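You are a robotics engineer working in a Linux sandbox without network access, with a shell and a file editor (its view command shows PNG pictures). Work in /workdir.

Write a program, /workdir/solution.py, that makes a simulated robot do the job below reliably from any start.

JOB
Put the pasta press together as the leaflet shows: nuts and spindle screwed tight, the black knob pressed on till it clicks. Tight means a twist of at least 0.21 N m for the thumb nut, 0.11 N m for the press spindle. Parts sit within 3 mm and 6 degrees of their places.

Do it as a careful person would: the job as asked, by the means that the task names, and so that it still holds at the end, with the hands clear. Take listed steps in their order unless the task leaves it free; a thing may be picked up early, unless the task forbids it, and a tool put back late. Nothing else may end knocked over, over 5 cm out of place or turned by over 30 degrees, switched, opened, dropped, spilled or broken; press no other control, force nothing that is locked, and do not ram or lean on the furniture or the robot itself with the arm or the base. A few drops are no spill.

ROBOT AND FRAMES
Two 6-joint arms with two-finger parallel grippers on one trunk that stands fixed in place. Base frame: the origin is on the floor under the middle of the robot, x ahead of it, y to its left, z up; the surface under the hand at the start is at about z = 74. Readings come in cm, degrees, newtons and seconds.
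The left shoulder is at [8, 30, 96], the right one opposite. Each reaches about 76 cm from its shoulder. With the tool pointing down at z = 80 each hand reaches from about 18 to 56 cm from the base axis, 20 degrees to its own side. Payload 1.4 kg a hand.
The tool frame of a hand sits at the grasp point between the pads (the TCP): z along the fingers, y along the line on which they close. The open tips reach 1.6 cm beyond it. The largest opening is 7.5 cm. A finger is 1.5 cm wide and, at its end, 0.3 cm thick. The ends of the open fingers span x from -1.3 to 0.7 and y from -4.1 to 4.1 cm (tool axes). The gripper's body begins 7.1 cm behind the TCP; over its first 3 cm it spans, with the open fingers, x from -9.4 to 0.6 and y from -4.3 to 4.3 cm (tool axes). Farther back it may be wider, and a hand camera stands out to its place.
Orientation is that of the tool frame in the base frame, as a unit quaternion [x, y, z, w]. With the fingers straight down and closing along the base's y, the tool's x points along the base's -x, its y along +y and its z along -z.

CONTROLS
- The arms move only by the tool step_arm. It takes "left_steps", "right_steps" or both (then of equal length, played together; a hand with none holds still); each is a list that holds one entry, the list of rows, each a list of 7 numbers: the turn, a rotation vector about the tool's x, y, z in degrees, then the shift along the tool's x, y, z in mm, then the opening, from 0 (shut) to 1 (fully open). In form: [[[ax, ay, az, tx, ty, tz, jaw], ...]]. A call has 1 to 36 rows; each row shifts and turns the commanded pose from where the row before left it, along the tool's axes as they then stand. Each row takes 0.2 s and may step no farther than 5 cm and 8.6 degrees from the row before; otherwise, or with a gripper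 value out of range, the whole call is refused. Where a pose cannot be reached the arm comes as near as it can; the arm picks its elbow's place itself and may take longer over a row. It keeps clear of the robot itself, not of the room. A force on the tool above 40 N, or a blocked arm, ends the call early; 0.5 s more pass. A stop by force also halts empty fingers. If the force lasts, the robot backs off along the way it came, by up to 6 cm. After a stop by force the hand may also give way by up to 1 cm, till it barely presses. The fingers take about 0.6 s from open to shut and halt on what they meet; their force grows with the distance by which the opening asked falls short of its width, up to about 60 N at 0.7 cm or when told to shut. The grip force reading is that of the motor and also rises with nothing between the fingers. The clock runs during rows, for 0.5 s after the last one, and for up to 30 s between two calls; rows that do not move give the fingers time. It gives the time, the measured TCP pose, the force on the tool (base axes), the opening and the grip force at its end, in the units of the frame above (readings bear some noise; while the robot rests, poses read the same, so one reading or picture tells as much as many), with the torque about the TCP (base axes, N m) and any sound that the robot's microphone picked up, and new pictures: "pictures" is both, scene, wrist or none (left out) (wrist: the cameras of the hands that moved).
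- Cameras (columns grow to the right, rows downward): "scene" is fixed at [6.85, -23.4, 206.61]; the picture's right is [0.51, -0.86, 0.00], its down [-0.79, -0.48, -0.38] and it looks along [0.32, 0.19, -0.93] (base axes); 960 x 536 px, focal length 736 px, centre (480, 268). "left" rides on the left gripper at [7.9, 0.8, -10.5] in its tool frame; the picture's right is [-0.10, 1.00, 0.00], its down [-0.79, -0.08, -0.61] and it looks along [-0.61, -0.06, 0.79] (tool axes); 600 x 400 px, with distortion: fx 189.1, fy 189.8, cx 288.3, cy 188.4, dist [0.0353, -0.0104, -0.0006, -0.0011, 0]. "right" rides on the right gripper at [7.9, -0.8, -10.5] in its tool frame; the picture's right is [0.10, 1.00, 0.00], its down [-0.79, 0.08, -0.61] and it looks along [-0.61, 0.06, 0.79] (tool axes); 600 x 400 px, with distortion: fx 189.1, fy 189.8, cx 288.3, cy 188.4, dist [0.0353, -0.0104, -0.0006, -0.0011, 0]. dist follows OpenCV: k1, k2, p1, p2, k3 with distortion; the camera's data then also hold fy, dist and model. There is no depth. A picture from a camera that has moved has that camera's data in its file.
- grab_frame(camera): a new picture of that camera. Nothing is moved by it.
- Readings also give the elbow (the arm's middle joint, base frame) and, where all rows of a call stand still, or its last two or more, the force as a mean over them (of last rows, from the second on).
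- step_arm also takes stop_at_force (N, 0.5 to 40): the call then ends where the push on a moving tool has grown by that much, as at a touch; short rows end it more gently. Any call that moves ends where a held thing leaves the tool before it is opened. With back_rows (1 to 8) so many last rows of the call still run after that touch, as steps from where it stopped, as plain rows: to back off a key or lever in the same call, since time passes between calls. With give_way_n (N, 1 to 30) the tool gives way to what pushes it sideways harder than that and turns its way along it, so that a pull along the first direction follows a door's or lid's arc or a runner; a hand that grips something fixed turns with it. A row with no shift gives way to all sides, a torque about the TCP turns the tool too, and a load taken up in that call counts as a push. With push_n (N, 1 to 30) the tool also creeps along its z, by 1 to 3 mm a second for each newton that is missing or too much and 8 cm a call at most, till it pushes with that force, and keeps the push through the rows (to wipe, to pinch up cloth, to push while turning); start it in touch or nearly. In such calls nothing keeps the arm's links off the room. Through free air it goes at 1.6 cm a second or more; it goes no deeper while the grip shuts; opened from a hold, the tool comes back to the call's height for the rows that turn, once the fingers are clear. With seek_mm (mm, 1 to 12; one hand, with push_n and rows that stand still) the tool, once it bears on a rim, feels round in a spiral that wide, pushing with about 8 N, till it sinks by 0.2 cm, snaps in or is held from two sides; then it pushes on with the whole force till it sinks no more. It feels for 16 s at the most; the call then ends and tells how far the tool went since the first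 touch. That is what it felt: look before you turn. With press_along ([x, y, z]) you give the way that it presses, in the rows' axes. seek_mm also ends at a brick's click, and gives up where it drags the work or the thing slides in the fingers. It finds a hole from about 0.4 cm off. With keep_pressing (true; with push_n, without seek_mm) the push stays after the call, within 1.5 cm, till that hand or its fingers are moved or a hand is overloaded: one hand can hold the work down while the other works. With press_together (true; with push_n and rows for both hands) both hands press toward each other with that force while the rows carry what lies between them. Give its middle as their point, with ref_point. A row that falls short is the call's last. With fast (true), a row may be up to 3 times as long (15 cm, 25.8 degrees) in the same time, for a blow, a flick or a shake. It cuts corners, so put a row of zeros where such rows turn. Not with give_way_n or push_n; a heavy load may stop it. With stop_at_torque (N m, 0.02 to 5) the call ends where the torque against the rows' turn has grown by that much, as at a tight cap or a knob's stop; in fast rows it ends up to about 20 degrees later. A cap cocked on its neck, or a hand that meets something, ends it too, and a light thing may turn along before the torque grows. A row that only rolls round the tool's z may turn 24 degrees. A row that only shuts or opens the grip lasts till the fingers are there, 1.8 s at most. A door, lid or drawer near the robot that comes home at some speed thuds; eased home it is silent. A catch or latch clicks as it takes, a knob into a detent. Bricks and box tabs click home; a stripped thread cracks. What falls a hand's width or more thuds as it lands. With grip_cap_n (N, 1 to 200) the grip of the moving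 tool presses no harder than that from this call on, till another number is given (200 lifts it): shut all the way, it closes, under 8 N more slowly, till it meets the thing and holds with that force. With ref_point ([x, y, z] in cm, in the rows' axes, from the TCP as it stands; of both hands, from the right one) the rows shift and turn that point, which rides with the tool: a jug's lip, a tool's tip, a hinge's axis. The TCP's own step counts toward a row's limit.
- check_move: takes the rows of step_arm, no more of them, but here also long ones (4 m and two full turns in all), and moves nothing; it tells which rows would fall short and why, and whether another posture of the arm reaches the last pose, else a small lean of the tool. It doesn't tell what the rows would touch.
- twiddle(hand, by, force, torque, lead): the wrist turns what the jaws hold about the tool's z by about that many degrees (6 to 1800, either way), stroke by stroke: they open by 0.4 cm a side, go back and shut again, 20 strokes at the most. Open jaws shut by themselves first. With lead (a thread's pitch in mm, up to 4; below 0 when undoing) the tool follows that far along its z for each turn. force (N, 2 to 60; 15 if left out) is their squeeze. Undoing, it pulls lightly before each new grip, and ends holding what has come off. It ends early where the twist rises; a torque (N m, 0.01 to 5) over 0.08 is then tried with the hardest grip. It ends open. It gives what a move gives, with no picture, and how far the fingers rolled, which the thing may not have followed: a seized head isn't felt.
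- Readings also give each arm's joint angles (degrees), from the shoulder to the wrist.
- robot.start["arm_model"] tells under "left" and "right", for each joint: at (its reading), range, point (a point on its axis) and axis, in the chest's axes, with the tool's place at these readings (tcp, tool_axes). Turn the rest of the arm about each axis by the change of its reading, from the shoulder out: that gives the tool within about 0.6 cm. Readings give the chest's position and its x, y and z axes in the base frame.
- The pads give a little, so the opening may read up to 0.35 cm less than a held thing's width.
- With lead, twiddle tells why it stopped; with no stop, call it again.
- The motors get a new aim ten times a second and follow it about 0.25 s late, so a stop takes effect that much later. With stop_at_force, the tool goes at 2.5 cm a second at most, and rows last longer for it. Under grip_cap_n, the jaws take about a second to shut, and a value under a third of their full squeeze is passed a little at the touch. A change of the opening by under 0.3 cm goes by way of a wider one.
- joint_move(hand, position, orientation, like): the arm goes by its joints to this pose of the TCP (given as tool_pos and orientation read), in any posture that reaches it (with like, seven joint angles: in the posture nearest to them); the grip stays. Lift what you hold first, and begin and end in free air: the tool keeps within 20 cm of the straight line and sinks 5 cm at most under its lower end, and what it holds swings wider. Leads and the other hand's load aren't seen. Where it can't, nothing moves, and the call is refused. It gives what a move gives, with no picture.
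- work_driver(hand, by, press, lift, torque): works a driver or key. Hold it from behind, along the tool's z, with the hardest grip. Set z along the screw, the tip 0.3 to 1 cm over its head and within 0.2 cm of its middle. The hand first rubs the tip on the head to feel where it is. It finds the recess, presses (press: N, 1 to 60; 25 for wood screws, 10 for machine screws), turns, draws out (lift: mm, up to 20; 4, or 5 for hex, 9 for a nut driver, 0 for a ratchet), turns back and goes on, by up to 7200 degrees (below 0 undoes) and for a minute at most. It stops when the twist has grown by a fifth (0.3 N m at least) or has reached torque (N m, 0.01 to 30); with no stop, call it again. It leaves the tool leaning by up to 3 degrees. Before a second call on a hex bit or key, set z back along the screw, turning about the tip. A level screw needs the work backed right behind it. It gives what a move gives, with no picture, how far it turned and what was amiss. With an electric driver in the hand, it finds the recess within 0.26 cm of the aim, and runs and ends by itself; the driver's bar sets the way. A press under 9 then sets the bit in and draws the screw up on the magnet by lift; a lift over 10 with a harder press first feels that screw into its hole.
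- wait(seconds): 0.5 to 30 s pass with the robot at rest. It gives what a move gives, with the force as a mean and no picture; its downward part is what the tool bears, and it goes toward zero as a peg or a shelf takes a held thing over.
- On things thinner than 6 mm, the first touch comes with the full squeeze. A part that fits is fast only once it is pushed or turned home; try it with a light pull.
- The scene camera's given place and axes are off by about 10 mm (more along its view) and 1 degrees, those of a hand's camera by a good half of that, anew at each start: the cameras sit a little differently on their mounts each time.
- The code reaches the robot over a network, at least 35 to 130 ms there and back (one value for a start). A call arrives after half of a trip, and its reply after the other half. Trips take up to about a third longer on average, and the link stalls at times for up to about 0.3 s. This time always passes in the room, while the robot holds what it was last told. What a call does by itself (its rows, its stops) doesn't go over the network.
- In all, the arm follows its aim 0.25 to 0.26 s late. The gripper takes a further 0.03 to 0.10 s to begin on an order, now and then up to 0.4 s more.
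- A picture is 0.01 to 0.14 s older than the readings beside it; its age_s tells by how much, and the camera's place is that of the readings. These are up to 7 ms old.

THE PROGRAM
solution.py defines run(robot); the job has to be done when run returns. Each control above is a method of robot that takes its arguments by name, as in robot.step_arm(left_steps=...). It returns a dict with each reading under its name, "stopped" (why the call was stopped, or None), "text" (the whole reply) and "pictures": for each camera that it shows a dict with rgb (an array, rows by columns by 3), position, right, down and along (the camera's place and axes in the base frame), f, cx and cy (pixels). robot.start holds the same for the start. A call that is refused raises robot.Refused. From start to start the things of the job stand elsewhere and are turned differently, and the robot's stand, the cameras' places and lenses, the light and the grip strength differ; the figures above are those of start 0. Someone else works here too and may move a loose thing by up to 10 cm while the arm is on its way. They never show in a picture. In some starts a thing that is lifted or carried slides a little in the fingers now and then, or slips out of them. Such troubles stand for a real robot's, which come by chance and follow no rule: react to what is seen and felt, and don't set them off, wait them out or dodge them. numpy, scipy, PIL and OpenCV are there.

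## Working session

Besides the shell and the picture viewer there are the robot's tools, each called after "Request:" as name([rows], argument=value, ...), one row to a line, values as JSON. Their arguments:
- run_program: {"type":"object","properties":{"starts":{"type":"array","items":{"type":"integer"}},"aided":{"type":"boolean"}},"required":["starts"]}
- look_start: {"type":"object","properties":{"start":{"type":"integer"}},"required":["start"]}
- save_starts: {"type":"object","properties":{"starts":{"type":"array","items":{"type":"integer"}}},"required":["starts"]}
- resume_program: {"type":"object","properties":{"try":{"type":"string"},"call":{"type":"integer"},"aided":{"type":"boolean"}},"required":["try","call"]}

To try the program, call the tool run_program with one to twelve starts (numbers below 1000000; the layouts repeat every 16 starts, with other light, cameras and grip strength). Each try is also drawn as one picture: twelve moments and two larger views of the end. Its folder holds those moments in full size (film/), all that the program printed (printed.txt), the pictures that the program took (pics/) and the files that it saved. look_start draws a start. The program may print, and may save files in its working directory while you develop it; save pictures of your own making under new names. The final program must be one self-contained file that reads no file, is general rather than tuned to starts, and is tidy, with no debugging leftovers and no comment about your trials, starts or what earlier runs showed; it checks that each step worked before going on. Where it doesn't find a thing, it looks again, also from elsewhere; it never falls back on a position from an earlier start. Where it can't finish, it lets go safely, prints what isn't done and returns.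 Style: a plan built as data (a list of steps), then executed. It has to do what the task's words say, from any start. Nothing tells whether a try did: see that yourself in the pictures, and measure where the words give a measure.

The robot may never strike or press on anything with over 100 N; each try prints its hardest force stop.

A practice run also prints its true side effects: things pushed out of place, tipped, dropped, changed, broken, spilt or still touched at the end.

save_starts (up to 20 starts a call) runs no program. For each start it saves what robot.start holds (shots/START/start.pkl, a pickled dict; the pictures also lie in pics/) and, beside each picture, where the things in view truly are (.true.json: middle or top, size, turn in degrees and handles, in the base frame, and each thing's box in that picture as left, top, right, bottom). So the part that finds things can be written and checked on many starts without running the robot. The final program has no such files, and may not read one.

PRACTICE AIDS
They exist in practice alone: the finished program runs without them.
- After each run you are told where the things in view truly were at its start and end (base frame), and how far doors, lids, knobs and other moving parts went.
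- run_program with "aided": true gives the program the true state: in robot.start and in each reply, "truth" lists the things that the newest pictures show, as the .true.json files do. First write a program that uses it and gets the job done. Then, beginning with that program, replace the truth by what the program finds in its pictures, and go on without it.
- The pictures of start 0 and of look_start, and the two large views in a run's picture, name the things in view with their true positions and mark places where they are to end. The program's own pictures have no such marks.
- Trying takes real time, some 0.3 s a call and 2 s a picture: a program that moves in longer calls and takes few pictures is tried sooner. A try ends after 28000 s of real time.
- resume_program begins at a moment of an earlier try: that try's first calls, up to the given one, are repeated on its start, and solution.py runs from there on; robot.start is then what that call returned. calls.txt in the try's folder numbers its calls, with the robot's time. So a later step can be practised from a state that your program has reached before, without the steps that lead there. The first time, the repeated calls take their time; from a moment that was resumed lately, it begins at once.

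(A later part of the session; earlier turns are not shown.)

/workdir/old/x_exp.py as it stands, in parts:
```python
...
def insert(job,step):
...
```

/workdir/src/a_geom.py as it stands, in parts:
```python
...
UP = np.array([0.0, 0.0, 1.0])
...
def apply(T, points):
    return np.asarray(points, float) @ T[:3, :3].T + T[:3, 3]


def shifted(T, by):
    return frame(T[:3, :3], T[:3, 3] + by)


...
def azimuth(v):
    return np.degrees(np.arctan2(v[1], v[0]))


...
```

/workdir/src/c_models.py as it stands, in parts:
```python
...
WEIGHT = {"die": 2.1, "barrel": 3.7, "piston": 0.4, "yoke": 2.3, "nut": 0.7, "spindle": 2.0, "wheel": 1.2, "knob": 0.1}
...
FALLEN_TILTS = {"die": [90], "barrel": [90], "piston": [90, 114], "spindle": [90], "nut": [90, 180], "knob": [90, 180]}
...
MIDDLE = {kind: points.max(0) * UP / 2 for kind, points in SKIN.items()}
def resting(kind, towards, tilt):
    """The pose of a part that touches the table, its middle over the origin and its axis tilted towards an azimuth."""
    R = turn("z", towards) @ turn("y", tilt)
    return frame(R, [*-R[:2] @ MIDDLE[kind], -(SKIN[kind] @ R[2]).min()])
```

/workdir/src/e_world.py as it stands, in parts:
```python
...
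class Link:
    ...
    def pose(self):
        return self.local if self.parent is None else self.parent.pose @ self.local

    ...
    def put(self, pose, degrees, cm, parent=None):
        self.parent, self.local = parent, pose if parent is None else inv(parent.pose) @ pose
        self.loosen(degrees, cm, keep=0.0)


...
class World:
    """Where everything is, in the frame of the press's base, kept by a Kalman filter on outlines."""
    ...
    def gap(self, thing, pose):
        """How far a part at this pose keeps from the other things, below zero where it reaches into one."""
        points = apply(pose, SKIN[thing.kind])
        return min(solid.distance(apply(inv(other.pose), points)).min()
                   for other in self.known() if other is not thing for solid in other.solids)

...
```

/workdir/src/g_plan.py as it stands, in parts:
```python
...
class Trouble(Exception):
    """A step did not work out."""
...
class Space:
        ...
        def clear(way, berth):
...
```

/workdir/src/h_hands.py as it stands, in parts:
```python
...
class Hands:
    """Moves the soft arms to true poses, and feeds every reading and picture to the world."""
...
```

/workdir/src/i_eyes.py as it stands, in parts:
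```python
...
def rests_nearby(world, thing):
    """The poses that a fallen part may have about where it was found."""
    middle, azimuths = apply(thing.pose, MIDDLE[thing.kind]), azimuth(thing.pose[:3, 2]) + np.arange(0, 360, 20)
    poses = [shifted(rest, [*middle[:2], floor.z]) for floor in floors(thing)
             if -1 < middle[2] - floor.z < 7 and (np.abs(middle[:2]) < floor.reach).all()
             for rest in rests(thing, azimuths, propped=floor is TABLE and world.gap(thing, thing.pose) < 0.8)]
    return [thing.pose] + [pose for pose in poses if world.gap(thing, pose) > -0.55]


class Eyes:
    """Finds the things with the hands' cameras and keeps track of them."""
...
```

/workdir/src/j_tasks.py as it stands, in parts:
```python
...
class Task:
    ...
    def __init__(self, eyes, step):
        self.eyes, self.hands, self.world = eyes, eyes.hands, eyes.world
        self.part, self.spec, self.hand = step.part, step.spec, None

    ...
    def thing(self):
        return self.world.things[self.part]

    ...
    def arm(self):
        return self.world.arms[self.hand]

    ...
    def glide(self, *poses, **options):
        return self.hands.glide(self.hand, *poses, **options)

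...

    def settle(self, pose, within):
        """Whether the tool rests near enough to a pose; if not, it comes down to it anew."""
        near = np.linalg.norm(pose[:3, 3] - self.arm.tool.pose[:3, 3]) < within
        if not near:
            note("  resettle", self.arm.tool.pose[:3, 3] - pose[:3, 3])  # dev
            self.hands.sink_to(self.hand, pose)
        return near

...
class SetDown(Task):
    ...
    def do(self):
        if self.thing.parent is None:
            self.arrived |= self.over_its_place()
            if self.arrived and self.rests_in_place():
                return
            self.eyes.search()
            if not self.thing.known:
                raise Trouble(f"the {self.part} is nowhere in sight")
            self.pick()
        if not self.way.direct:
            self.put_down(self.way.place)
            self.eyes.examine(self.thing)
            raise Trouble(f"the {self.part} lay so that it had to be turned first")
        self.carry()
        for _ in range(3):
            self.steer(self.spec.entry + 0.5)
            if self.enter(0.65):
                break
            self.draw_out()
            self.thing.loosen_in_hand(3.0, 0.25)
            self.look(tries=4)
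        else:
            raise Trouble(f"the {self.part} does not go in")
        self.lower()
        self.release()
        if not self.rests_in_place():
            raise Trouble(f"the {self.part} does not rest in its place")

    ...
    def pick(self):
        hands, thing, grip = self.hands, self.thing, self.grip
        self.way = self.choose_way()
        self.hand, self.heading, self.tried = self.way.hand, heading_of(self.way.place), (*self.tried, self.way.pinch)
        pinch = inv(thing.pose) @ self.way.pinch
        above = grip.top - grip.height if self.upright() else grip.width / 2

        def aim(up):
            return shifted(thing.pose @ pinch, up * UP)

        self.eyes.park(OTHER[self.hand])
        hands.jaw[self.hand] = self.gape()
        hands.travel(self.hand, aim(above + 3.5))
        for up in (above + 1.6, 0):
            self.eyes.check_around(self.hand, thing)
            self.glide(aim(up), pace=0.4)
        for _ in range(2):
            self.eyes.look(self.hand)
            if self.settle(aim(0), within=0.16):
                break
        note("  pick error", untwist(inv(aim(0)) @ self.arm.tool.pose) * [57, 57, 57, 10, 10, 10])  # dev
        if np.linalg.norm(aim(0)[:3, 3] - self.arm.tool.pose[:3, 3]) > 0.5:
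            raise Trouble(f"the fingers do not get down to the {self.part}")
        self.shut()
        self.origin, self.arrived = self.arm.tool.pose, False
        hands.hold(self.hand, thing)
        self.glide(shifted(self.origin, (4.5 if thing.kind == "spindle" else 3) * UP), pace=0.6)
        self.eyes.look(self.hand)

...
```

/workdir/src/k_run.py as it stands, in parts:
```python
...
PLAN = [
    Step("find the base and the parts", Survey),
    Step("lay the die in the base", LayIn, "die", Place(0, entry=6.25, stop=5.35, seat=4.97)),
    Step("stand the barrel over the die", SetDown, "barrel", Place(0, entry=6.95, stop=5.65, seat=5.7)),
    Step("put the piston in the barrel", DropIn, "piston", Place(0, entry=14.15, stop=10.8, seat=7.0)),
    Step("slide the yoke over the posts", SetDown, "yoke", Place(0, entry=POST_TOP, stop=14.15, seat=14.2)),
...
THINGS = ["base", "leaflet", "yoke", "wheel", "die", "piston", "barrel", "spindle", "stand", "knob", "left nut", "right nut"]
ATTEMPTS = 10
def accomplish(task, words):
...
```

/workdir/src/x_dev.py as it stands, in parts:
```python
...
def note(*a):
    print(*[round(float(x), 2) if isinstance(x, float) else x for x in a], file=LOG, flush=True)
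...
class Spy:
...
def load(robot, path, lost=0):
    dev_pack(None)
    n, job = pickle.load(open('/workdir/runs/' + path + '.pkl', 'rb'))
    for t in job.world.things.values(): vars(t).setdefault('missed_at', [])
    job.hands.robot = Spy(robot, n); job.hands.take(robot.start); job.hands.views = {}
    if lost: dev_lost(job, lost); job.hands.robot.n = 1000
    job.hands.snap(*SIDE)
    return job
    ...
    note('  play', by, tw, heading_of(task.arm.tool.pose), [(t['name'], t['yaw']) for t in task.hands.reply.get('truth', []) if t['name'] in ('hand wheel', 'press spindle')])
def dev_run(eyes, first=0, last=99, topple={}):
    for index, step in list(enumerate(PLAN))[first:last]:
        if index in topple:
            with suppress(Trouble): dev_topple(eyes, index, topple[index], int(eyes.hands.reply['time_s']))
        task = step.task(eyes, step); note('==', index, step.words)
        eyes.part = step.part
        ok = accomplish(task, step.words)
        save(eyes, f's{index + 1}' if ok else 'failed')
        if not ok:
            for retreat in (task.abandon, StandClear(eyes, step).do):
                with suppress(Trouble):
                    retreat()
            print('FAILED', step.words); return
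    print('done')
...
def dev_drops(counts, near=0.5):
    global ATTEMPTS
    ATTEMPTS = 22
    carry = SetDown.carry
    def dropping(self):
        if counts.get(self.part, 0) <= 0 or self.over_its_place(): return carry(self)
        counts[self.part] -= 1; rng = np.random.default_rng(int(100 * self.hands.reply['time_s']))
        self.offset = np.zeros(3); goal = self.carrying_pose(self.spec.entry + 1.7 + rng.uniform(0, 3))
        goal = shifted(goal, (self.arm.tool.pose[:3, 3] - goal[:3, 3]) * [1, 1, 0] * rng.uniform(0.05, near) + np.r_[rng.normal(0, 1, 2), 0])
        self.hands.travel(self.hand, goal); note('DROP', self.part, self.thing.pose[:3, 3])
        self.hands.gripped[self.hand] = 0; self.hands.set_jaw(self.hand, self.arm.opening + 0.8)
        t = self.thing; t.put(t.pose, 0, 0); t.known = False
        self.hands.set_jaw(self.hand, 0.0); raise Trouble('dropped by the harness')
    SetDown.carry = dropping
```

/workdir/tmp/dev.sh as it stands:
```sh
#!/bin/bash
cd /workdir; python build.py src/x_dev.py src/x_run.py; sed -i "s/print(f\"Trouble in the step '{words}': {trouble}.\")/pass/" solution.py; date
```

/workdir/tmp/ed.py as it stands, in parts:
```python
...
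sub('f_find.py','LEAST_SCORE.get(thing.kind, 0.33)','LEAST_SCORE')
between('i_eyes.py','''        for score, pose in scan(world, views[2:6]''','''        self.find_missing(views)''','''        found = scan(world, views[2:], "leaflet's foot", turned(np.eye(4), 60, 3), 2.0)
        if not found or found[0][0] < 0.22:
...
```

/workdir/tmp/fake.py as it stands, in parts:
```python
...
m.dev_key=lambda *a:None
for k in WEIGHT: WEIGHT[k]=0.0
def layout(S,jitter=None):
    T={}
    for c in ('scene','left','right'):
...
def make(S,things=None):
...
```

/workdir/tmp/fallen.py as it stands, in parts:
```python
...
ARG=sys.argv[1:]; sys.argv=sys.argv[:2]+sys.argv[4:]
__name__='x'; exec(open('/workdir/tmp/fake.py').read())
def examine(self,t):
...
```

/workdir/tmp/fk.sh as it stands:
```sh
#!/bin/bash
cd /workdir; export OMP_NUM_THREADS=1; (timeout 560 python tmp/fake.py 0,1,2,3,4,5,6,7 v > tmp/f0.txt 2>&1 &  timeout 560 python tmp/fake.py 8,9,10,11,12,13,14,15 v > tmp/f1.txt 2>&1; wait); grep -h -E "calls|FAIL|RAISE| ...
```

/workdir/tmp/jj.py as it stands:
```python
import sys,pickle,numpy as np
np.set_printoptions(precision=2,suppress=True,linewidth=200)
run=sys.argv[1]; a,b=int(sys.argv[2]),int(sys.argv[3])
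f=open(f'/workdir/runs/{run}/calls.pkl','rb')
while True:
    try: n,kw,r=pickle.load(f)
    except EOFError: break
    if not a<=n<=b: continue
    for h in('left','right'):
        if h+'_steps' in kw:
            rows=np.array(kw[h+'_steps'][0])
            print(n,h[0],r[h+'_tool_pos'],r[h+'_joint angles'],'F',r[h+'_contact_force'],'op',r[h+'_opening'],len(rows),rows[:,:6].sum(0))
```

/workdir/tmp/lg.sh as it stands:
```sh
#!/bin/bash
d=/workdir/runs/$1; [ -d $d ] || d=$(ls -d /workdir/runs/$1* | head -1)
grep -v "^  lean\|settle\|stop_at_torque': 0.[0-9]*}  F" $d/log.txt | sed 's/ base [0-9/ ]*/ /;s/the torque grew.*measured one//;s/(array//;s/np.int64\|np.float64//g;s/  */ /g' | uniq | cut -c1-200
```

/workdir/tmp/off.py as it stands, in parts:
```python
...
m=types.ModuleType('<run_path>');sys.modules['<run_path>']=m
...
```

```bash
cd /workdir; export OMP_NUM_THREADS=1; python - <<'E'
import sys; sys.path.insert(0,'tmp'); from sub import sub, between
sub('j_tasks.py','''            return shifted(thing.pose @ pinch, up * UP)

''','''            return shifted(thing.pose @ pinch, up * UP)

        def expect(up, within):
            if self.distance_to(aim(up)) > within:
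                thing.known = False
                raise Trouble(f"the fingers do not get down to the {self.part}")

''')
sub('j_tasks.py','''            self.glide(aim(up), pace=0.4)
''','''            self.glide(aim(up), pace=0.4)
            expect(up, within=1.2)
''')
sub('j_tasks.py','''        if np.linalg.norm(aim(0)[:3, 3] - self.arm.tool.pose[:3, 3]) > 0.5:
            raise Trouble(f"the fingers do not get down to the {self.part}")
''','''        expect(0, within=0.5)
''')
sub('j_tasks.py','''    def settle(self, pose, within):''','''    def distance_to(self, pose):
        return np.linalg.norm(pose[:3, 3] - self.arm.tool.pose[:3, 3])

    def settle(self, pose, within):''')
sub('j_tasks.py','near = np.linalg.norm(pose[:3, 3] - self.arm.tool.pose[:3, 3]) < within','near = self.distance_to(pose) < within')
E
grep -n -B1 -A2 "^DROP" runs/036_start10/log.txt | cut -c1-100;  grep -n -A2 "^DROP" runs/036_start4/log.txt | cut -c1-100; python tmp/jj.py 036_start10 190 195 | cut -c1-150; python tmp/jj.py 036_start4 219 224 | cut -c1-150
cat > src/x_run.py <<'E'
def run(robot):
    global ATTEMPTS; ATTEMPTS=6
    dev_run(load(robot,'036_start4/s5',5), 5, 6)
E
tmp/dev.sh; cat > tmp/plate.py <<'E'
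import sys,copy
ARG=sys.argv[1:]; sys.argv=sys.argv[:2]+sys.argv[3:]
__name__='x'; exec(open('/workdir/tmp/fake.py').read())
def examine(self,t):
    tilt=np.degrees(np.arccos(t.pose[2,2])); tilt=min([0]+FALLEN_TILTS.get(t.kind,[]),key=lambda a:abs(a-tilt))
    t.put(shifted(resting(t.kind,azimuth(t.pose[:3,2]),tilt),apply(t.pose,MIDDLE[t.kind])*[1,1,0]),0,0)
Eyes.examine=examine
m.ATTEMPTS=3
Eyes.search=lambda s:None
msgs=[]; m.print=lambda s:msgs.append(s.split(': ')[-1][-22:])
def tinit(s,*a): Exception.__init__(s,*a); msgs.append(a[0][-25:])
Trouble.__init__=tinit
rng=np.random.default_rng(int(ARG[1]))
for S in map(int,ARG[0].split(',')):
    f,e=make(S)
    for i,step in list(enumerate(PLAN))[1:]:
        kind=e.world.things[step.part].kind if step.part else None
        if issubclass(step.task,SetDown) and kind in ('nut','knob'):
          for xy in [(0,8.6),(-2,8.8),(2,8.4),(-4.9,7),(4.9,7.5),(4.9,3),(-5,0)]:
           for tilt in (0,180) if kind=='nut' else (0,90):
            e2=copy.deepcopy(e); t=e2.world.things[step.part]; t0=time.time(); t.handled=True
            p=np.r_[xy,1.35]*[1,np.sign(t.pose[1,3]),1]; t.put(shifted(resting(kind,rng.uniform(0,360),tilt),p),0,0); msgs.clear(); task=step.task(e2,step); ok=accomplish(task,step.words)
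            print(S,kind,p[:2].round(),tilt,'OK' if ok else 'FAIL',task.way and (task.way.hand[0],task.way.lean),round(time.time()-t0),msgs[:2],flush=True)
        m.ATTEMPTS=10; accomplish(step.task(e,step),step.words); m.ATTEMPTS=3
E
(timeout 550 python tmp/plate.py 1 0 > tmp/o0.txt 2>&1 & timeout 550 python tmp/plate.py 10 1 > tmp/o1.txt 2>&1; wait); paste tmp/o0.txt tmp/o1.txt | sed "s/it had to be turned first/turn/g;s/ut is nowhere in sight//g;s/'//g"
```

```text
150-    settle miss 1.0 [-0.68 -2.45  0.66] [-0.18 -0.05 -0.15]
151:DROP left nut [ 3.01  7.75 20.94]
152-  #160 {} heard: thud, thud F [2.5, -0.5, 0.3] M [-0.03, 0.0, 0.02] op 3.63
153-TROUBLE dropped by the harness
--
186-    settle miss 1.0 [ 1.95 -1.46  0.49] [0.12 0.18 0.02]
187:DROP left nut [-0.7  8.6 21.1]
188-  #192 {} heard: thud F [-0.3, -0.2, 0.0] M [0.01, 0.03, -0.02] op 3.53
189-TROUBLE dropped by the harness
--
534-    settle miss 1.0 [ 0.34 -1.79  8.77] [-0.52  0.61  0.68]
535:DROP left nut [-0.57  5.13 21.48]
536-  #443 {} heard: thud F [0.5, 1.0, 0.5] M [0.03, -0.01, 0.0] op 3.46
537-TROUBLE dropped by the harness
183:DROP left nut [ 0.5   6.97 21.82]
184-  #192 {} heard: thud F [-1.7, 1.8, -0.8] M [-0.03, 0.03, -0.03] op 3.59
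185-TROUBLE dropped by the harness
--
214:DROP left nut [ 1.24  6.92 21.4 ]
215-  #221 {} heard: thud F [-1.5, 1.8, -1.1] M [-0.04, 0.02, -0.03] op 3.71
216-TROUBLE dropped by the harness
--
257:DROP left nut [ 2.09 -1.42 19.96]
258-  #262 {} heard: thud F [-1.4, -1.9, -0.8] M [0.01, 0.0, 0.01] op 3.49
259-TROUBLE dropped by the harness
190 l [51.68, 15.92, 78.13] [17.6, 40.2, 0.0, 100.7, 8.0, 91.7, 1.7] F [-0.4, 0.6, -2.1] op 2.71 1 [0. 0. 0. 0. 0. 0.]
191 l [49.2, 4.59, 96.43] [30.0, 31.6, 0.0, 70.8, 45.5, 87.7, -3.4] F [0.4, -0.6, -2.0] op 2.71 9 [  11.17   -1.19   15.89 -115.7  -118.2  -144.3 ]
192 l [49.19, 4.43, 96.79] [30.2, 31.1, 0.0, 70.9, 45.2, 87.7, -3.4] F [-0.3, -0.2, 0.0] op 3.53 2 [0. 0. 0. 0. 0. 0.]
193 l [49.24, 4.43, 96.96] [30.2, 31.2, 0.0, 70.5, 45.5, 87.7, -3.5] F [-0.7, -0.3, -0.8] op 0.0 2 [0. 0. 0. 0. 0. 0.]
194 l [35.7, 27.76, 96.03] [4.6, 4.3, 0.0, 103.7, 60.2, 91.8, 4.7] F [2.4, -0.6, 0.7] op 0.0 10 [-14.64  22.3  -32.38 199.9  182.   -70.7 ]
195 l [31.87, 21.72, 95.66] [17.1, 13.2, 0.0, 95.9, 74.8, 90.2, 4.9] F [-2.5, 1.1, -1.2] op 0.2 4 [  1.55  15.54  12.52  30.7  -67.2    1.1 ]
219 l [49.92, 11.62, 77.76] [24.4, 41.6, 0.0, 98.3, 11.4, 95.9, 4.3] F [-0.9, 0.8, -0.5] op 2.91 2 [ 0.04  0.9   0.03  6.8  10.1  -1.8 ]
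220 l [50.9, 3.02, 96.27] [33.0, 41.2, 0.0, 54.8, 54.6, 98.6, 8.8] F [-4.0, 2.6, -2.3] op 2.91 9 [   1.08   -0.59    2.52 -123.3   -70.9  -137.5 ]
221 l [50.99, 2.92, 96.39] [33.1, 41.3, 0.0, 54.4, 54.6, 98.8, 8.8] F [-1.5, 1.8, -1.1] op 3.71 2 [0. 0. 0. 0. 0. 0.]
222 l [51.11, 2.91, 96.54] [33.0, 41.4, 0.0, 54.0, 54.7, 98.8, 8.8] F [-2.6, 1.1, -0.3] op 0.0 2 [0. 0. 0. 0. 0. 0.]
223 l [34.42, 28.24, 95.84] [5.7, 3.3, 0.0, 105.3, 61.6, 95.7, 7.4] F [0.0, 0.2, 0.5] op 0.0 12 [ -8.71  22.32 -21.12 209.6  223.6  -60.1 ]
224 l [31.36, 22.35, 96.72] [18.1, 13.5, 0.0, 93.7, 78.8, 94.1, 7.5] F [-1.2, 0.6, -1.0] op 0.2 4 [ -0.04  14.7   12.93  23.1  -63.6  -14.5 ]
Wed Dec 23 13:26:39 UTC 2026
1 nut [0. 9.] 0 OK (l, 50) 3 []	10 nut [0. 9.] 0 OK (l, 50) 3 []
1 nut [0. 9.] 180 OK (l, 60) 10 [turn]	10 nut [0. 9.] 180 OK (l, 60) 10 [turn]
1 nut [-2.  9.] 0 OK (l, 50) 4 []	10 nut [-2.  9.] 0 OK (l, 50) 4 []
1 nut [-2.  9.] 180 OK (l, 60) 10 [turn]	10 nut [-2.  9.] 180 OK (l, 60) 10 [turn]
1 nut [2. 8.] 0 OK (l, 50) 4 []	10 nut [2. 8.] 0 OK (l, 55) 5 []
1 nut [2. 8.] 180 OK (l, 60) 12 [turn]	10 nut [2. 8.] 180 OK (l, 60) 11 [turn]
1 nut [-5.  7.] 0 OK (l, 45) 4 []	10 nut [-5.  7.] 0 OK (l, 45) 5 []
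1 nut [-5.  7.] 180 OK (l, 60) 12 [turn]	10 nut [-5.  7.] 180 OK (l, 60) 12 [turn]
1 nut [5. 8.] 0 OK (l, 55) 6 []	10 nut [5. 8.] 0 OK (l, 50) 6 []
1 nut [5. 8.] 180 OK (l, 60) 10 [turn]	10 nut [5. 8.] 180 OK (l, 60) 11 [turn]
1 nut [5. 3.] 0 FAIL None 10 [room to take the left nut, t n]	10 nut [5. 3.] 0 FAIL None 10 [room to take the left nut, t n]
1 nut [5. 3.] 180 FAIL None 5 [room to take the left nut, t n]	10 nut [5. 3.] 180 FAIL None 6 [room to take the left nut, t n]
1 nut [-5.  0.] 0 OK (r, 45) 5 []	10 nut [-5.  0.] 0 OK (r, 45) 5 []
1 nut [-5.  0.] 180 OK (r, 60) 12 [turn]	10 nut [-5.  0.] 180 OK (r, 70) 12 [turn]
1 nut [ 0. -9.] 0 OK (r, 50) 5 []	10 nut [ 0. -9.] 0 OK (r, 50) 6 []
1 nut [ 0. -9.] 180 OK (r, 60) 11 [turn]	10 nut [ 0. -9.] 180 OK (r, 75) 11 [turn]
1 nut [-2. -9.] 0 OK (r, 45) 5 []	10 nut [-2. -9.] 0 OK (r, 50) 5 []
1 nut [-2. -9.] 180 OK (r, 60) 11 [turn]	10 nut [-2. -9.] 180 OK (r, 75) 11 [turn]
1 nut [ 2. -8.] 0 OK (r, 55) 5 []	10 nut [ 2. -8.] 0 OK (r, 50) 5 []
1 nut [ 2. -8.] 180 OK (r, 60) 11 [turn]	10 nut [ 2. -8.] 180 OK (r, 75) 11 [turn]
1 nut [-5. -7.] 0 OK (r, 40) 5 []	10 nut [-5. -7.] 0 OK (r, 40) 5 []
1 nut [-5. -7.] 180 OK (r, 60) 11 [turn]	10 nut [-5. -7.] 180 OK (r, 70) 10 [turn]
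1 nut [ 5. -8.] 0 OK (r, 55) 5 []	10 nut [ 5. -8.] 0 OK (r, 50) 6 []
1 nut [ 5. -8.] 180 OK (r, 60) 10 [turn]	10 nut [ 5. -8.] 180 OK (r, 75) 10 [turn]
1 nut [ 5. -3.] 0 OK (r, 25) 19 [turn]	10 nut [ 5. -3.] 0 OK (r, 25) 19 [turn]
1 nut [ 5. -3.] 180 FAIL None 5 [oom to take the right nut, t n]	10 nut [ 5. -3.] 180 FAIL None 4 [oom to take the right nut, t n]
1 nut [-5. -0.] 0 OK (r, 45) 4 []	10 nut [-5. -0.] 0 OK (r, 45) 4 []
1 nut [-5. -0.] 180 OK (r, 60) 10 [turn]	10 nut [-5. -0.] 180 OK (r, 70) 8 [turn]
1 knob [0. 9.] 0 OK (l, 55) 4 []	10 knob [0. 9.] 0 OK (l, 50) 4 []
1 knob [0. 9.] 90 OK (l, 70) 12 [turn]	10 knob [0. 9.] 90 OK (l, 70) 7 [turn]
1 knob [-2.  9.] 0 OK (l, 50) 4 []	10 knob [-2.  9.] 0 OK (l, 50) 4 []
1 knob [-2.  9.] 90 OK (r, 55) 7 []	10 knob [-2.  9.] 90 OK (l, 60) 4 []
1 knob [2. 8.] 0 OK (l, 55) 4 []	10 knob [2. 8.] 0 OK (l, 55) 4 []
1 knob [2. 8.] 90 OK (l, 70) 10 [turn]	10 knob [2. 8.] 90 OK (l, 70) 9 [turn]
1 knob [-5.  7.] 0 OK (l, 45) 4 []	10 knob [-5.  7.] 0 OK (l, 45) 4 []
1 knob [-5.  7.] 90 OK (r, 60) 7 []	10 knob [-5.  7.] 90 OK (l, 70) 10 [turn]
1 knob [5. 8.] 0 OK (l, 55) 6 []	10 knob [5. 8.] 0 OK (l, 55) 5 []
1 knob [5. 8.] 90 OK (l, 70) 10 [turn]	10 knob [5. 8.] 90 OK (l, 70) 10 [turn]
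1 knob [5. 3.] 0 FAIL None 10 [has room to take the knob,  knob is nowhere in sight]	10 knob [5. 3.] 0 FAIL None 9 [has room to take the knob,  knob is nowhere in sight]
1 knob [5. 3.] 90 FAIL None 4 [has room to take the knob,  knob is nowhere in sight]	10 knob [5. 3.] 90 FAIL None 3 [has room to take the knob,  knob is nowhere in sight]
1 knob [-5.  0.] 0 OK (r, 55) 6 []	10 knob [-5.  0.] 0 OK (r, 55) 6 []
1 knob [-5.  0.] 90 OK (r, 70) 6 []	10 knob [-5.  0.] 90 OK (r, 70) 15 [turn]
```

```bash
cd /workdir; cat > src/x_run.py <<'E'
def run(robot):
    global ATTEMPTS; ATTEMPTS=6
    dev_run(load(robot,'036_start4/s5' if robot.start['left_tool_pos'][0]>50.3 else '036_start10/s5',5), 5, 6)
E
tmp/dev.sh
```

```text
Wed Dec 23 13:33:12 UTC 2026
```

Request:
resume_program(try="036_start4", call=222, aided=true)

```text
start 4: the program ran to its end; ended at 808 s after 77 calls; force stops 0; side effects: none; picture: runs/037_start4/film.png
truly, at the start (base frame, cm): pasta die middle [39.3, 7.0, 75.0], turned -73.0 degrees; press barrel middle [47.0, 30.2, 78.2], turned -125.0 degrees; press piston middle [45.6, 18.3, 76.1], turned -124.0 degrees; press yoke middle [43.6, -22.4, 75.1], turned -58.0 degrees; hand wheel middle [63.6, -21.4, 75.1], turned -110.0 degrees; thumb nut middle [48.7, 8.2, 74.8], turned -81.0 degrees; thumb nut middle [53.0, -23.9, 74.8], turned -101.0 degrees; spindle knob middle [53.6, 7.1, 75.0], turned -79.0 degrees; leaflet middle [75.4, 9.0, 87.3], turned -92.0 degrees
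truly, at the end (base frame, cm): press barrel middle [50.0, -5.0, 83.9], turned -164.0 degrees; press piston middle [50.0, -4.9, 83.1], turned -109.0 degrees; press yoke middle [50.0, -5.0, 89.5], turned 90.0 degrees; hand wheel middle [63.6, -21.4, 75.1], turned -110.0 degrees; thumb nut middle [50.0, 0.2, 91.5], turned -34.0 degrees; thumb nut middle [53.0, -23.9, 74.8], turned -101.0 degrees; press spindle middle [48.5, -38.0, 80.3], turned -90.0 degrees; spindle knob middle [53.6, 7.1, 75.0], turned -79.0 degrees; leaflet middle [75.4, 9.0, 87.3], turned -92.0 degrees
done
```

Request:
resume_program(try="036_start10", call=193, aided=true)

```text
start 10: the program ran to its end; ended at 615 s after 48 calls; force stops 0; side effects: none; picture: runs/038_start10/film.png
truly, at the start (base frame, cm): pasta die middle [40.7, 9.2, 75.0], turned -124.0 degrees; press barrel middle [56.2, 23.9, 78.2], turned -76.0 degrees; press piston middle [49.6, 10.5, 76.1], turned -93.0 degrees; press yoke middle [44.3, -25.9, 75.1], turned -122.0 degrees; hand wheel middle [57.0, -26.9, 75.1], turned -92.0 degrees; thumb nut middle [56.0, 9.5, 74.8], turned -75.0 degrees; thumb nut middle [62.9, -12.7, 74.8], turned -76.0 degrees; press spindle middle [48.5, -38.0, 80.3], turned -90.0 degrees; spindle knob middle [57.5, 17.8, 75.0], turned -86.0 degrees
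truly, at the end (base frame, cm): press barrel middle [50.0, -5.0, 83.9], turned -71.0 degrees; press piston middle [50.0, -4.9, 83.1], turned -68.0 degrees; press yoke middle [50.0, -5.0, 89.3], turned -90.0 degrees; hand wheel middle [57.0, -26.9, 75.1], turned -92.0 degrees; thumb nut middle [50.0, 0.2, 91.5], turned 33.0 degrees; thumb nut middle [62.9, -12.7, 74.8], turned -76.0 degrees; press spindle middle [48.5, -38.0, 80.3], turned -90.0 degrees; spindle knob middle [57.5, 17.8, 75.0], turned -86.0 degrees; leaflet middle [76.9, -2.8, 87.3], turned -88.0 degrees
done
```

```bash
cd /workdir; cat > tmp/ev.sh <<'E'
#!/bin/bash
tmp/lg.sh $1 | grep "DROP\|TROUBLE\|examined\|stopped\|$2" | grep -v "harness\|stop_at_torque" | uniq -c | sed 's/^ *1 //;s/^ *//;s/TROUBLE/T/' | cut -c1-130
E
chmod +x tmp/ev.sh; tmp/ev.sh 037 "grip\|pick\|seen"; echo; tmp/ev.sh 038 "grip\|pick\|seen"
```

```text
examined True [1.18 8.43 2.95] [ 0. 0. -1.] ((53), (55))
grip 12.23 left -125 -90.0 -109.24 False [-0.82 0. -0.57] [ 0.57 0. -0.82]
pick error [ 0.04 0.17 0.04 1.56 -0.9 -0.54]
examined True [-15.12 29.68 1.24] [0.28 0.96 0.02] ((53), (61))
T the left nut lay so that it had to be turned first
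grip 3.7 left 60 73.55 -12.9 True [ 0.48 -0. -0.88] [-0.87 0. -0.5 ]
pick error [ 0.22 0.06 -0.27 0.38 -0.51 -1.02]
seen True [ 0.01 5.2 16.65] [-2.47 0.52]

examined True [-0.7 8.85 1.35] [0. 0. 1.] ((64), (71))
grip 3.86 left 50 -80.0 -33.68 True [-0.77 0. -0.64] [-0.77 0. -0.64]
pick error [ 0.03 -0.06 0.01 -0.36 -0.86 -0.05]
seen True [-0.02 5.19 16.77] [1.64 0.9 ]
```

```bash
cd /workdir; cat runs/*/log.txt runs/033*/printed.txt | grep -o "the [a-z]* slipped out" | sort | uniq -c; python tmp/slips.py 0 2>/dev/null | awk '{print $1,$2,$8,$10}' | tr '\n' ';'; echo; cat runs/*/log.txt | grep -c "pick error"; for k in 1 2 3 4 5 7 11 13 14; do echo -n "$k:"; cat runs/*/log.txt | grep -c "^== $k "; done | tr '\n' ' '
```

```text
      1 the barrel slipped out
      2 the die slipped out
      2 the knob slipped out
     12 the nut slipped out
      2 the piston slipped out
      1 the wheel slipped out
      3 the yoke slipped out
027_start13 105 8.9 2.06;028_start33 541 5.1 2.63;028_start40 151 8.5 3.56;028_start40 528 9.2 2.7;028_start42 539 6.9 2.67;029_start50 156 1.0 0.0;029_start51 348 9.8 2.69;029_start51 376 10.6 2.69;029_start54 159 9.7 2.69;029_start55 388 10.6 2.7;029_start55 879 8.7 2.05;034_start66 155 10.4 2.89;035_start66 1076 10.7 2.66;036_start13 202 9.0 2.69;036_start13 299 12.3 2.87;036_start4 62 1.0 0.0;
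402
1:46 2:40 3:37 4:32 5:36 7:27 11:23 13:22 14:22 
```

```bash
cd /workdir; python - <<'E'
import sys; sys.path.insert(0,'tmp'); from sub import sub, between
sub('i_eyes.py','return [thing.pose] + [pose for pose in poses if world.gap(thing, pose) > -0.55]','return [pose for pose in poses if world.gap(thing, pose) > -0.55] or [thing.pose]')
sub('x_dev.py','ATTEMPTS = 22','ATTEMPTS = 7')
sub('x_dev.py','def dev_run(eyes, first=0, last=99, topple={}):\n    for index, step in list(enumerate(PLAN))[first:last]:\n','def dev_run(eyes, first=0, last=99, topple={}, skip=()):\n    for index, step in list(enumerate(PLAN))[first:last]:\n        if index in skip: continue\n')
E
cat > src/x_run.py <<'E'
def run(robot):
    rng = np.random.default_rng()
    dev_drops({k: int(rng.random() < p) for k, p in dict(die=.35, barrel=.3, piston=.35, yoke=.6, spindle=.4, wheel=.8, knob=.9).items()}, 0.7)
    dev_run(Eyes(Hands(Spy(robot), World(THINGS))), skip=range(5, 11))
E
tmp/dev.sh; tmp/fk.sh
```

```text
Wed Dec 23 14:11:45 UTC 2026
  RAISE ('the fingers do not get down to the wheel',) [('<module>', 70), ('accomplish', 1944), ('do', 1481), ('pick', 1581), ('expect', 1573)]
AttributeError: 'V' object has no attribute 'picture'
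8 calls 731 pics 201 robot s 1100 cpu 56 margin 1.2 1:l3 2:l4 3:l6 4:r3 5:l5 6:l4 7:r5 8:r5 9:l2 10:r3 11:r4 12:r5 13:r4 14:l3 15:-1
9 calls 737 pics 202 robot s 1118 cpu 57 margin 1.2 1:l3 2:l5 3:l6 4:r3 5:l5 6:l4 7:r5 8:r5 9:l2 10:r3 11:r4 12:r5 13:r4 14:l3 15:-0
10 calls 734 pics 202 robot s 1113 cpu 51 margin 1.2 1:l3 2:l4 3:l4 4:r2 5:l3 6:l3 7:r4 8:r5 9:l2 10:r3 11:r4 12:r5 13:r4 14:l3 15:-0
11 calls 736 pics 202 robot s 1118 cpu 50 margin 1.3 1:l3 2:l4 3:l6 4:r2 5:l5 6:l4 7:r5 8:r5 9:l2 10:r3 11:r3 12:r3 13:r2 14:l3 15:-0
12 calls 736 pics 202 robot s 1127 cpu 53 margin 1.2 1:l3 2:l4 3:l5 4:r3 5:l5 6:l2 7:r4 8:r4 9:l2 10:r3 11:r4 12:r5 13:r4 14:l4 15:-0
13 calls 738 pics 201 robot s 1116 cpu 53 margin 1.6 1:l3 2:l4 3:l5 4:r2 5:l5 6:l4 7:r4 8:r5 9:l2 10:r3 11:r4 12:r5 13:r4 14:l3 15:-0
  RAISE ('the fingers do not get down to the wheel',) [('<module>', 70), ('accomplish', 1944), ('do', 1481), ('pick', 1581), ('expect', 1573)]
AttributeError: 'V' object has no attribute 'picture'
```

```bash
cd /workdir; grep -B8 -m1 RAISE tmp/f0.txt | cut -c1-150; grep -B8 -m1 RAISE tmp/f1.txt | cut -c1-150; sed -n 80,123p src/a_geom.py
```

```text
  stroke 242 0.07 B0.07
  stroke 122 0.07 B0.07
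  stroke 2 0.07 S0.07 S0.07 S0.07 S0.07
  stroke -37 0.07 S0.57 N0.57
== put the wheel on the spindle
  grip 2.6051326271692736 right 35 3.0 64.60445074600491 True [-0.57  0.   -0.82] [-0.57  0.   -0.82]
    settle miss 1.0 [ 0.69  0.51 -1.41] [0.15 0.92 0.1 ]
    settle miss 1.0 [0.42 1.96 1.02] [-0.37 -0.1  -0.33]
  RAISE ('the fingers do not get down to the wheel',) [('<module>', 70), ('accomplish', 1944), ('do', 1481), ('pick', 1581), ('expect', 1573)]
  stroke 242 0.07 B0.07
  stroke 122 0.07 B0.07
  stroke 2 0.07 S0.07 S0.07 S0.07 S0.07
  stroke -37 0.07 S0.57 N0.57
== put the wheel on the spindle
  grip 2.6603130445525407 right 35 13.0 64.60445074600491 True [-0.57  0.   -0.82] [-0.57  0.   -0.82]
    settle miss 1.0 [ 0.75  0.48 -1.4 ] [0.14 0.91 0.1 ]
    settle miss 1.0 [-0.17  2.14  0.88] [-0.43 -0.09 -0.37]
  RAISE ('the fingers do not get down to the wheel',) [('<module>', 70), ('accomplish', 1944), ('do', 1481), ('pick', 1581), ('expect', 1573)]
UPPER_ARM, FOREARM, FOREARM_BEND, WRIST = 26.4, 25.224, 13.762, 7.4
WRIST_IN_TOOL = np.array([-4.4, 0.0, -16.63])
JOINT_RANGE = np.array([[-148, 173], [-88, 118], [2, 175], [-88, 88], [2, 178], [-118, 118]], float)


def arm_root(hand):
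    return np.array([6.0, -30.0 * SIDE[hand], 96.0])


def forward(hand, q):
    """Tool pose, and a point on and the direction of each joint's axis."""
    s = SIDE[hand]
    Z = turn("z", s * q[0])
    ray = lambda a: Z @ [np.sin(np.radians(a)), 0.0, np.cos(np.radians(a))]
    shoulder = arm_root(hand) + 2.0 * Z[:, 0]
    elbow = shoulder + UPPER_ARM * ray(q[1])
    wrist = elbow + FOREARM * ray(q[1] + q[2] - FOREARM_BEND)
    centre = wrist + WRIST * ray(q[1] + q[2] + q[3])
    A = Z @ turn("y", q[1] + q[2] + q[3] - 180)
    R = A @ turn("x", -s * (q[4] - 90)) @ DOWN @ turn("z", s * q[5])
    points = np.array([arm_root(hand), shoulder, elbow, wrist, centre, centre])
    axes = np.array([s * UP, Z[:, 1], Z[:, 1], Z[:, 1], -s * A[:, 0], s * R[:, 2]])
    return frame(R, centre - R @ WRIST_IN_TOOL), points, axes


def inverse(hand, T):
    """Joint angles for a tool pose, or None where it is too far."""
    s = SIDE[hand]
    centre = apply(T, WRIST_IN_TOOL) - arm_root(hand)
    yaw = np.degrees(np.arctan2(centre[1], centre[0]))
    R = turn("z", -yaw) @ T[:3, :3]
    pitch = np.arctan2(R[0, 2], R[2, 2]) % (2 * np.pi)
    side = np.degrees(np.arcsin(np.clip(R[1, 2], -1, 1)))
    rest = (turn("y", np.degrees(pitch) - 180) @ turn("x", side) @ DOWN).T @ R
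    roll = np.degrees(np.arctan2(rest[1, 0], rest[0, 0]))
    x = np.hypot(centre[0], centre[1]) - 2.0 - WRIST * np.sin(pitch)
    z = centre[2] - WRIST * np.cos(pitch)
    c = (x * x + z * z - UPPER_ARM ** 2 - FOREARM ** 2) / (2 * UPPER_ARM * FOREARM)
    if abs(c) > 1:
        return None
    bend = np.arccos(c)
    lift = np.arctan2(x, z) - np.arctan2(FOREARM * np.sin(bend), UPPER_ARM + FOREARM * c)
    lift, elbow = np.degrees(lift), np.degrees(bend) + FOREARM_BEND
    return np.array([s * yaw, lift, elbow, np.degrees(pitch) - lift - elbow, 90 - s * side, s * roll])
```

```bash
cd /workdir; python - <<'E'
import sys; sys.path.insert(0,'tmp'); from sub import sub, between
sub('j_tasks.py','''        def expect(up, within):
''','''        def expect(up, within):
            note("    settle expect", within, self.distance_to(aim(up)))  # dev
''')
sub('tmp/fake.py','for k in WEIGHT: WEIGHT[k]=0.0\n','for k in WEIGHT: WEIGHT[k]=0.0\nFRICTION*=0.3\n')
E
tmp/dev.sh; (tmp/fk.sh > tmp/fk.out 2>&1 &) 
```

```text
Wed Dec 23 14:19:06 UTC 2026
```

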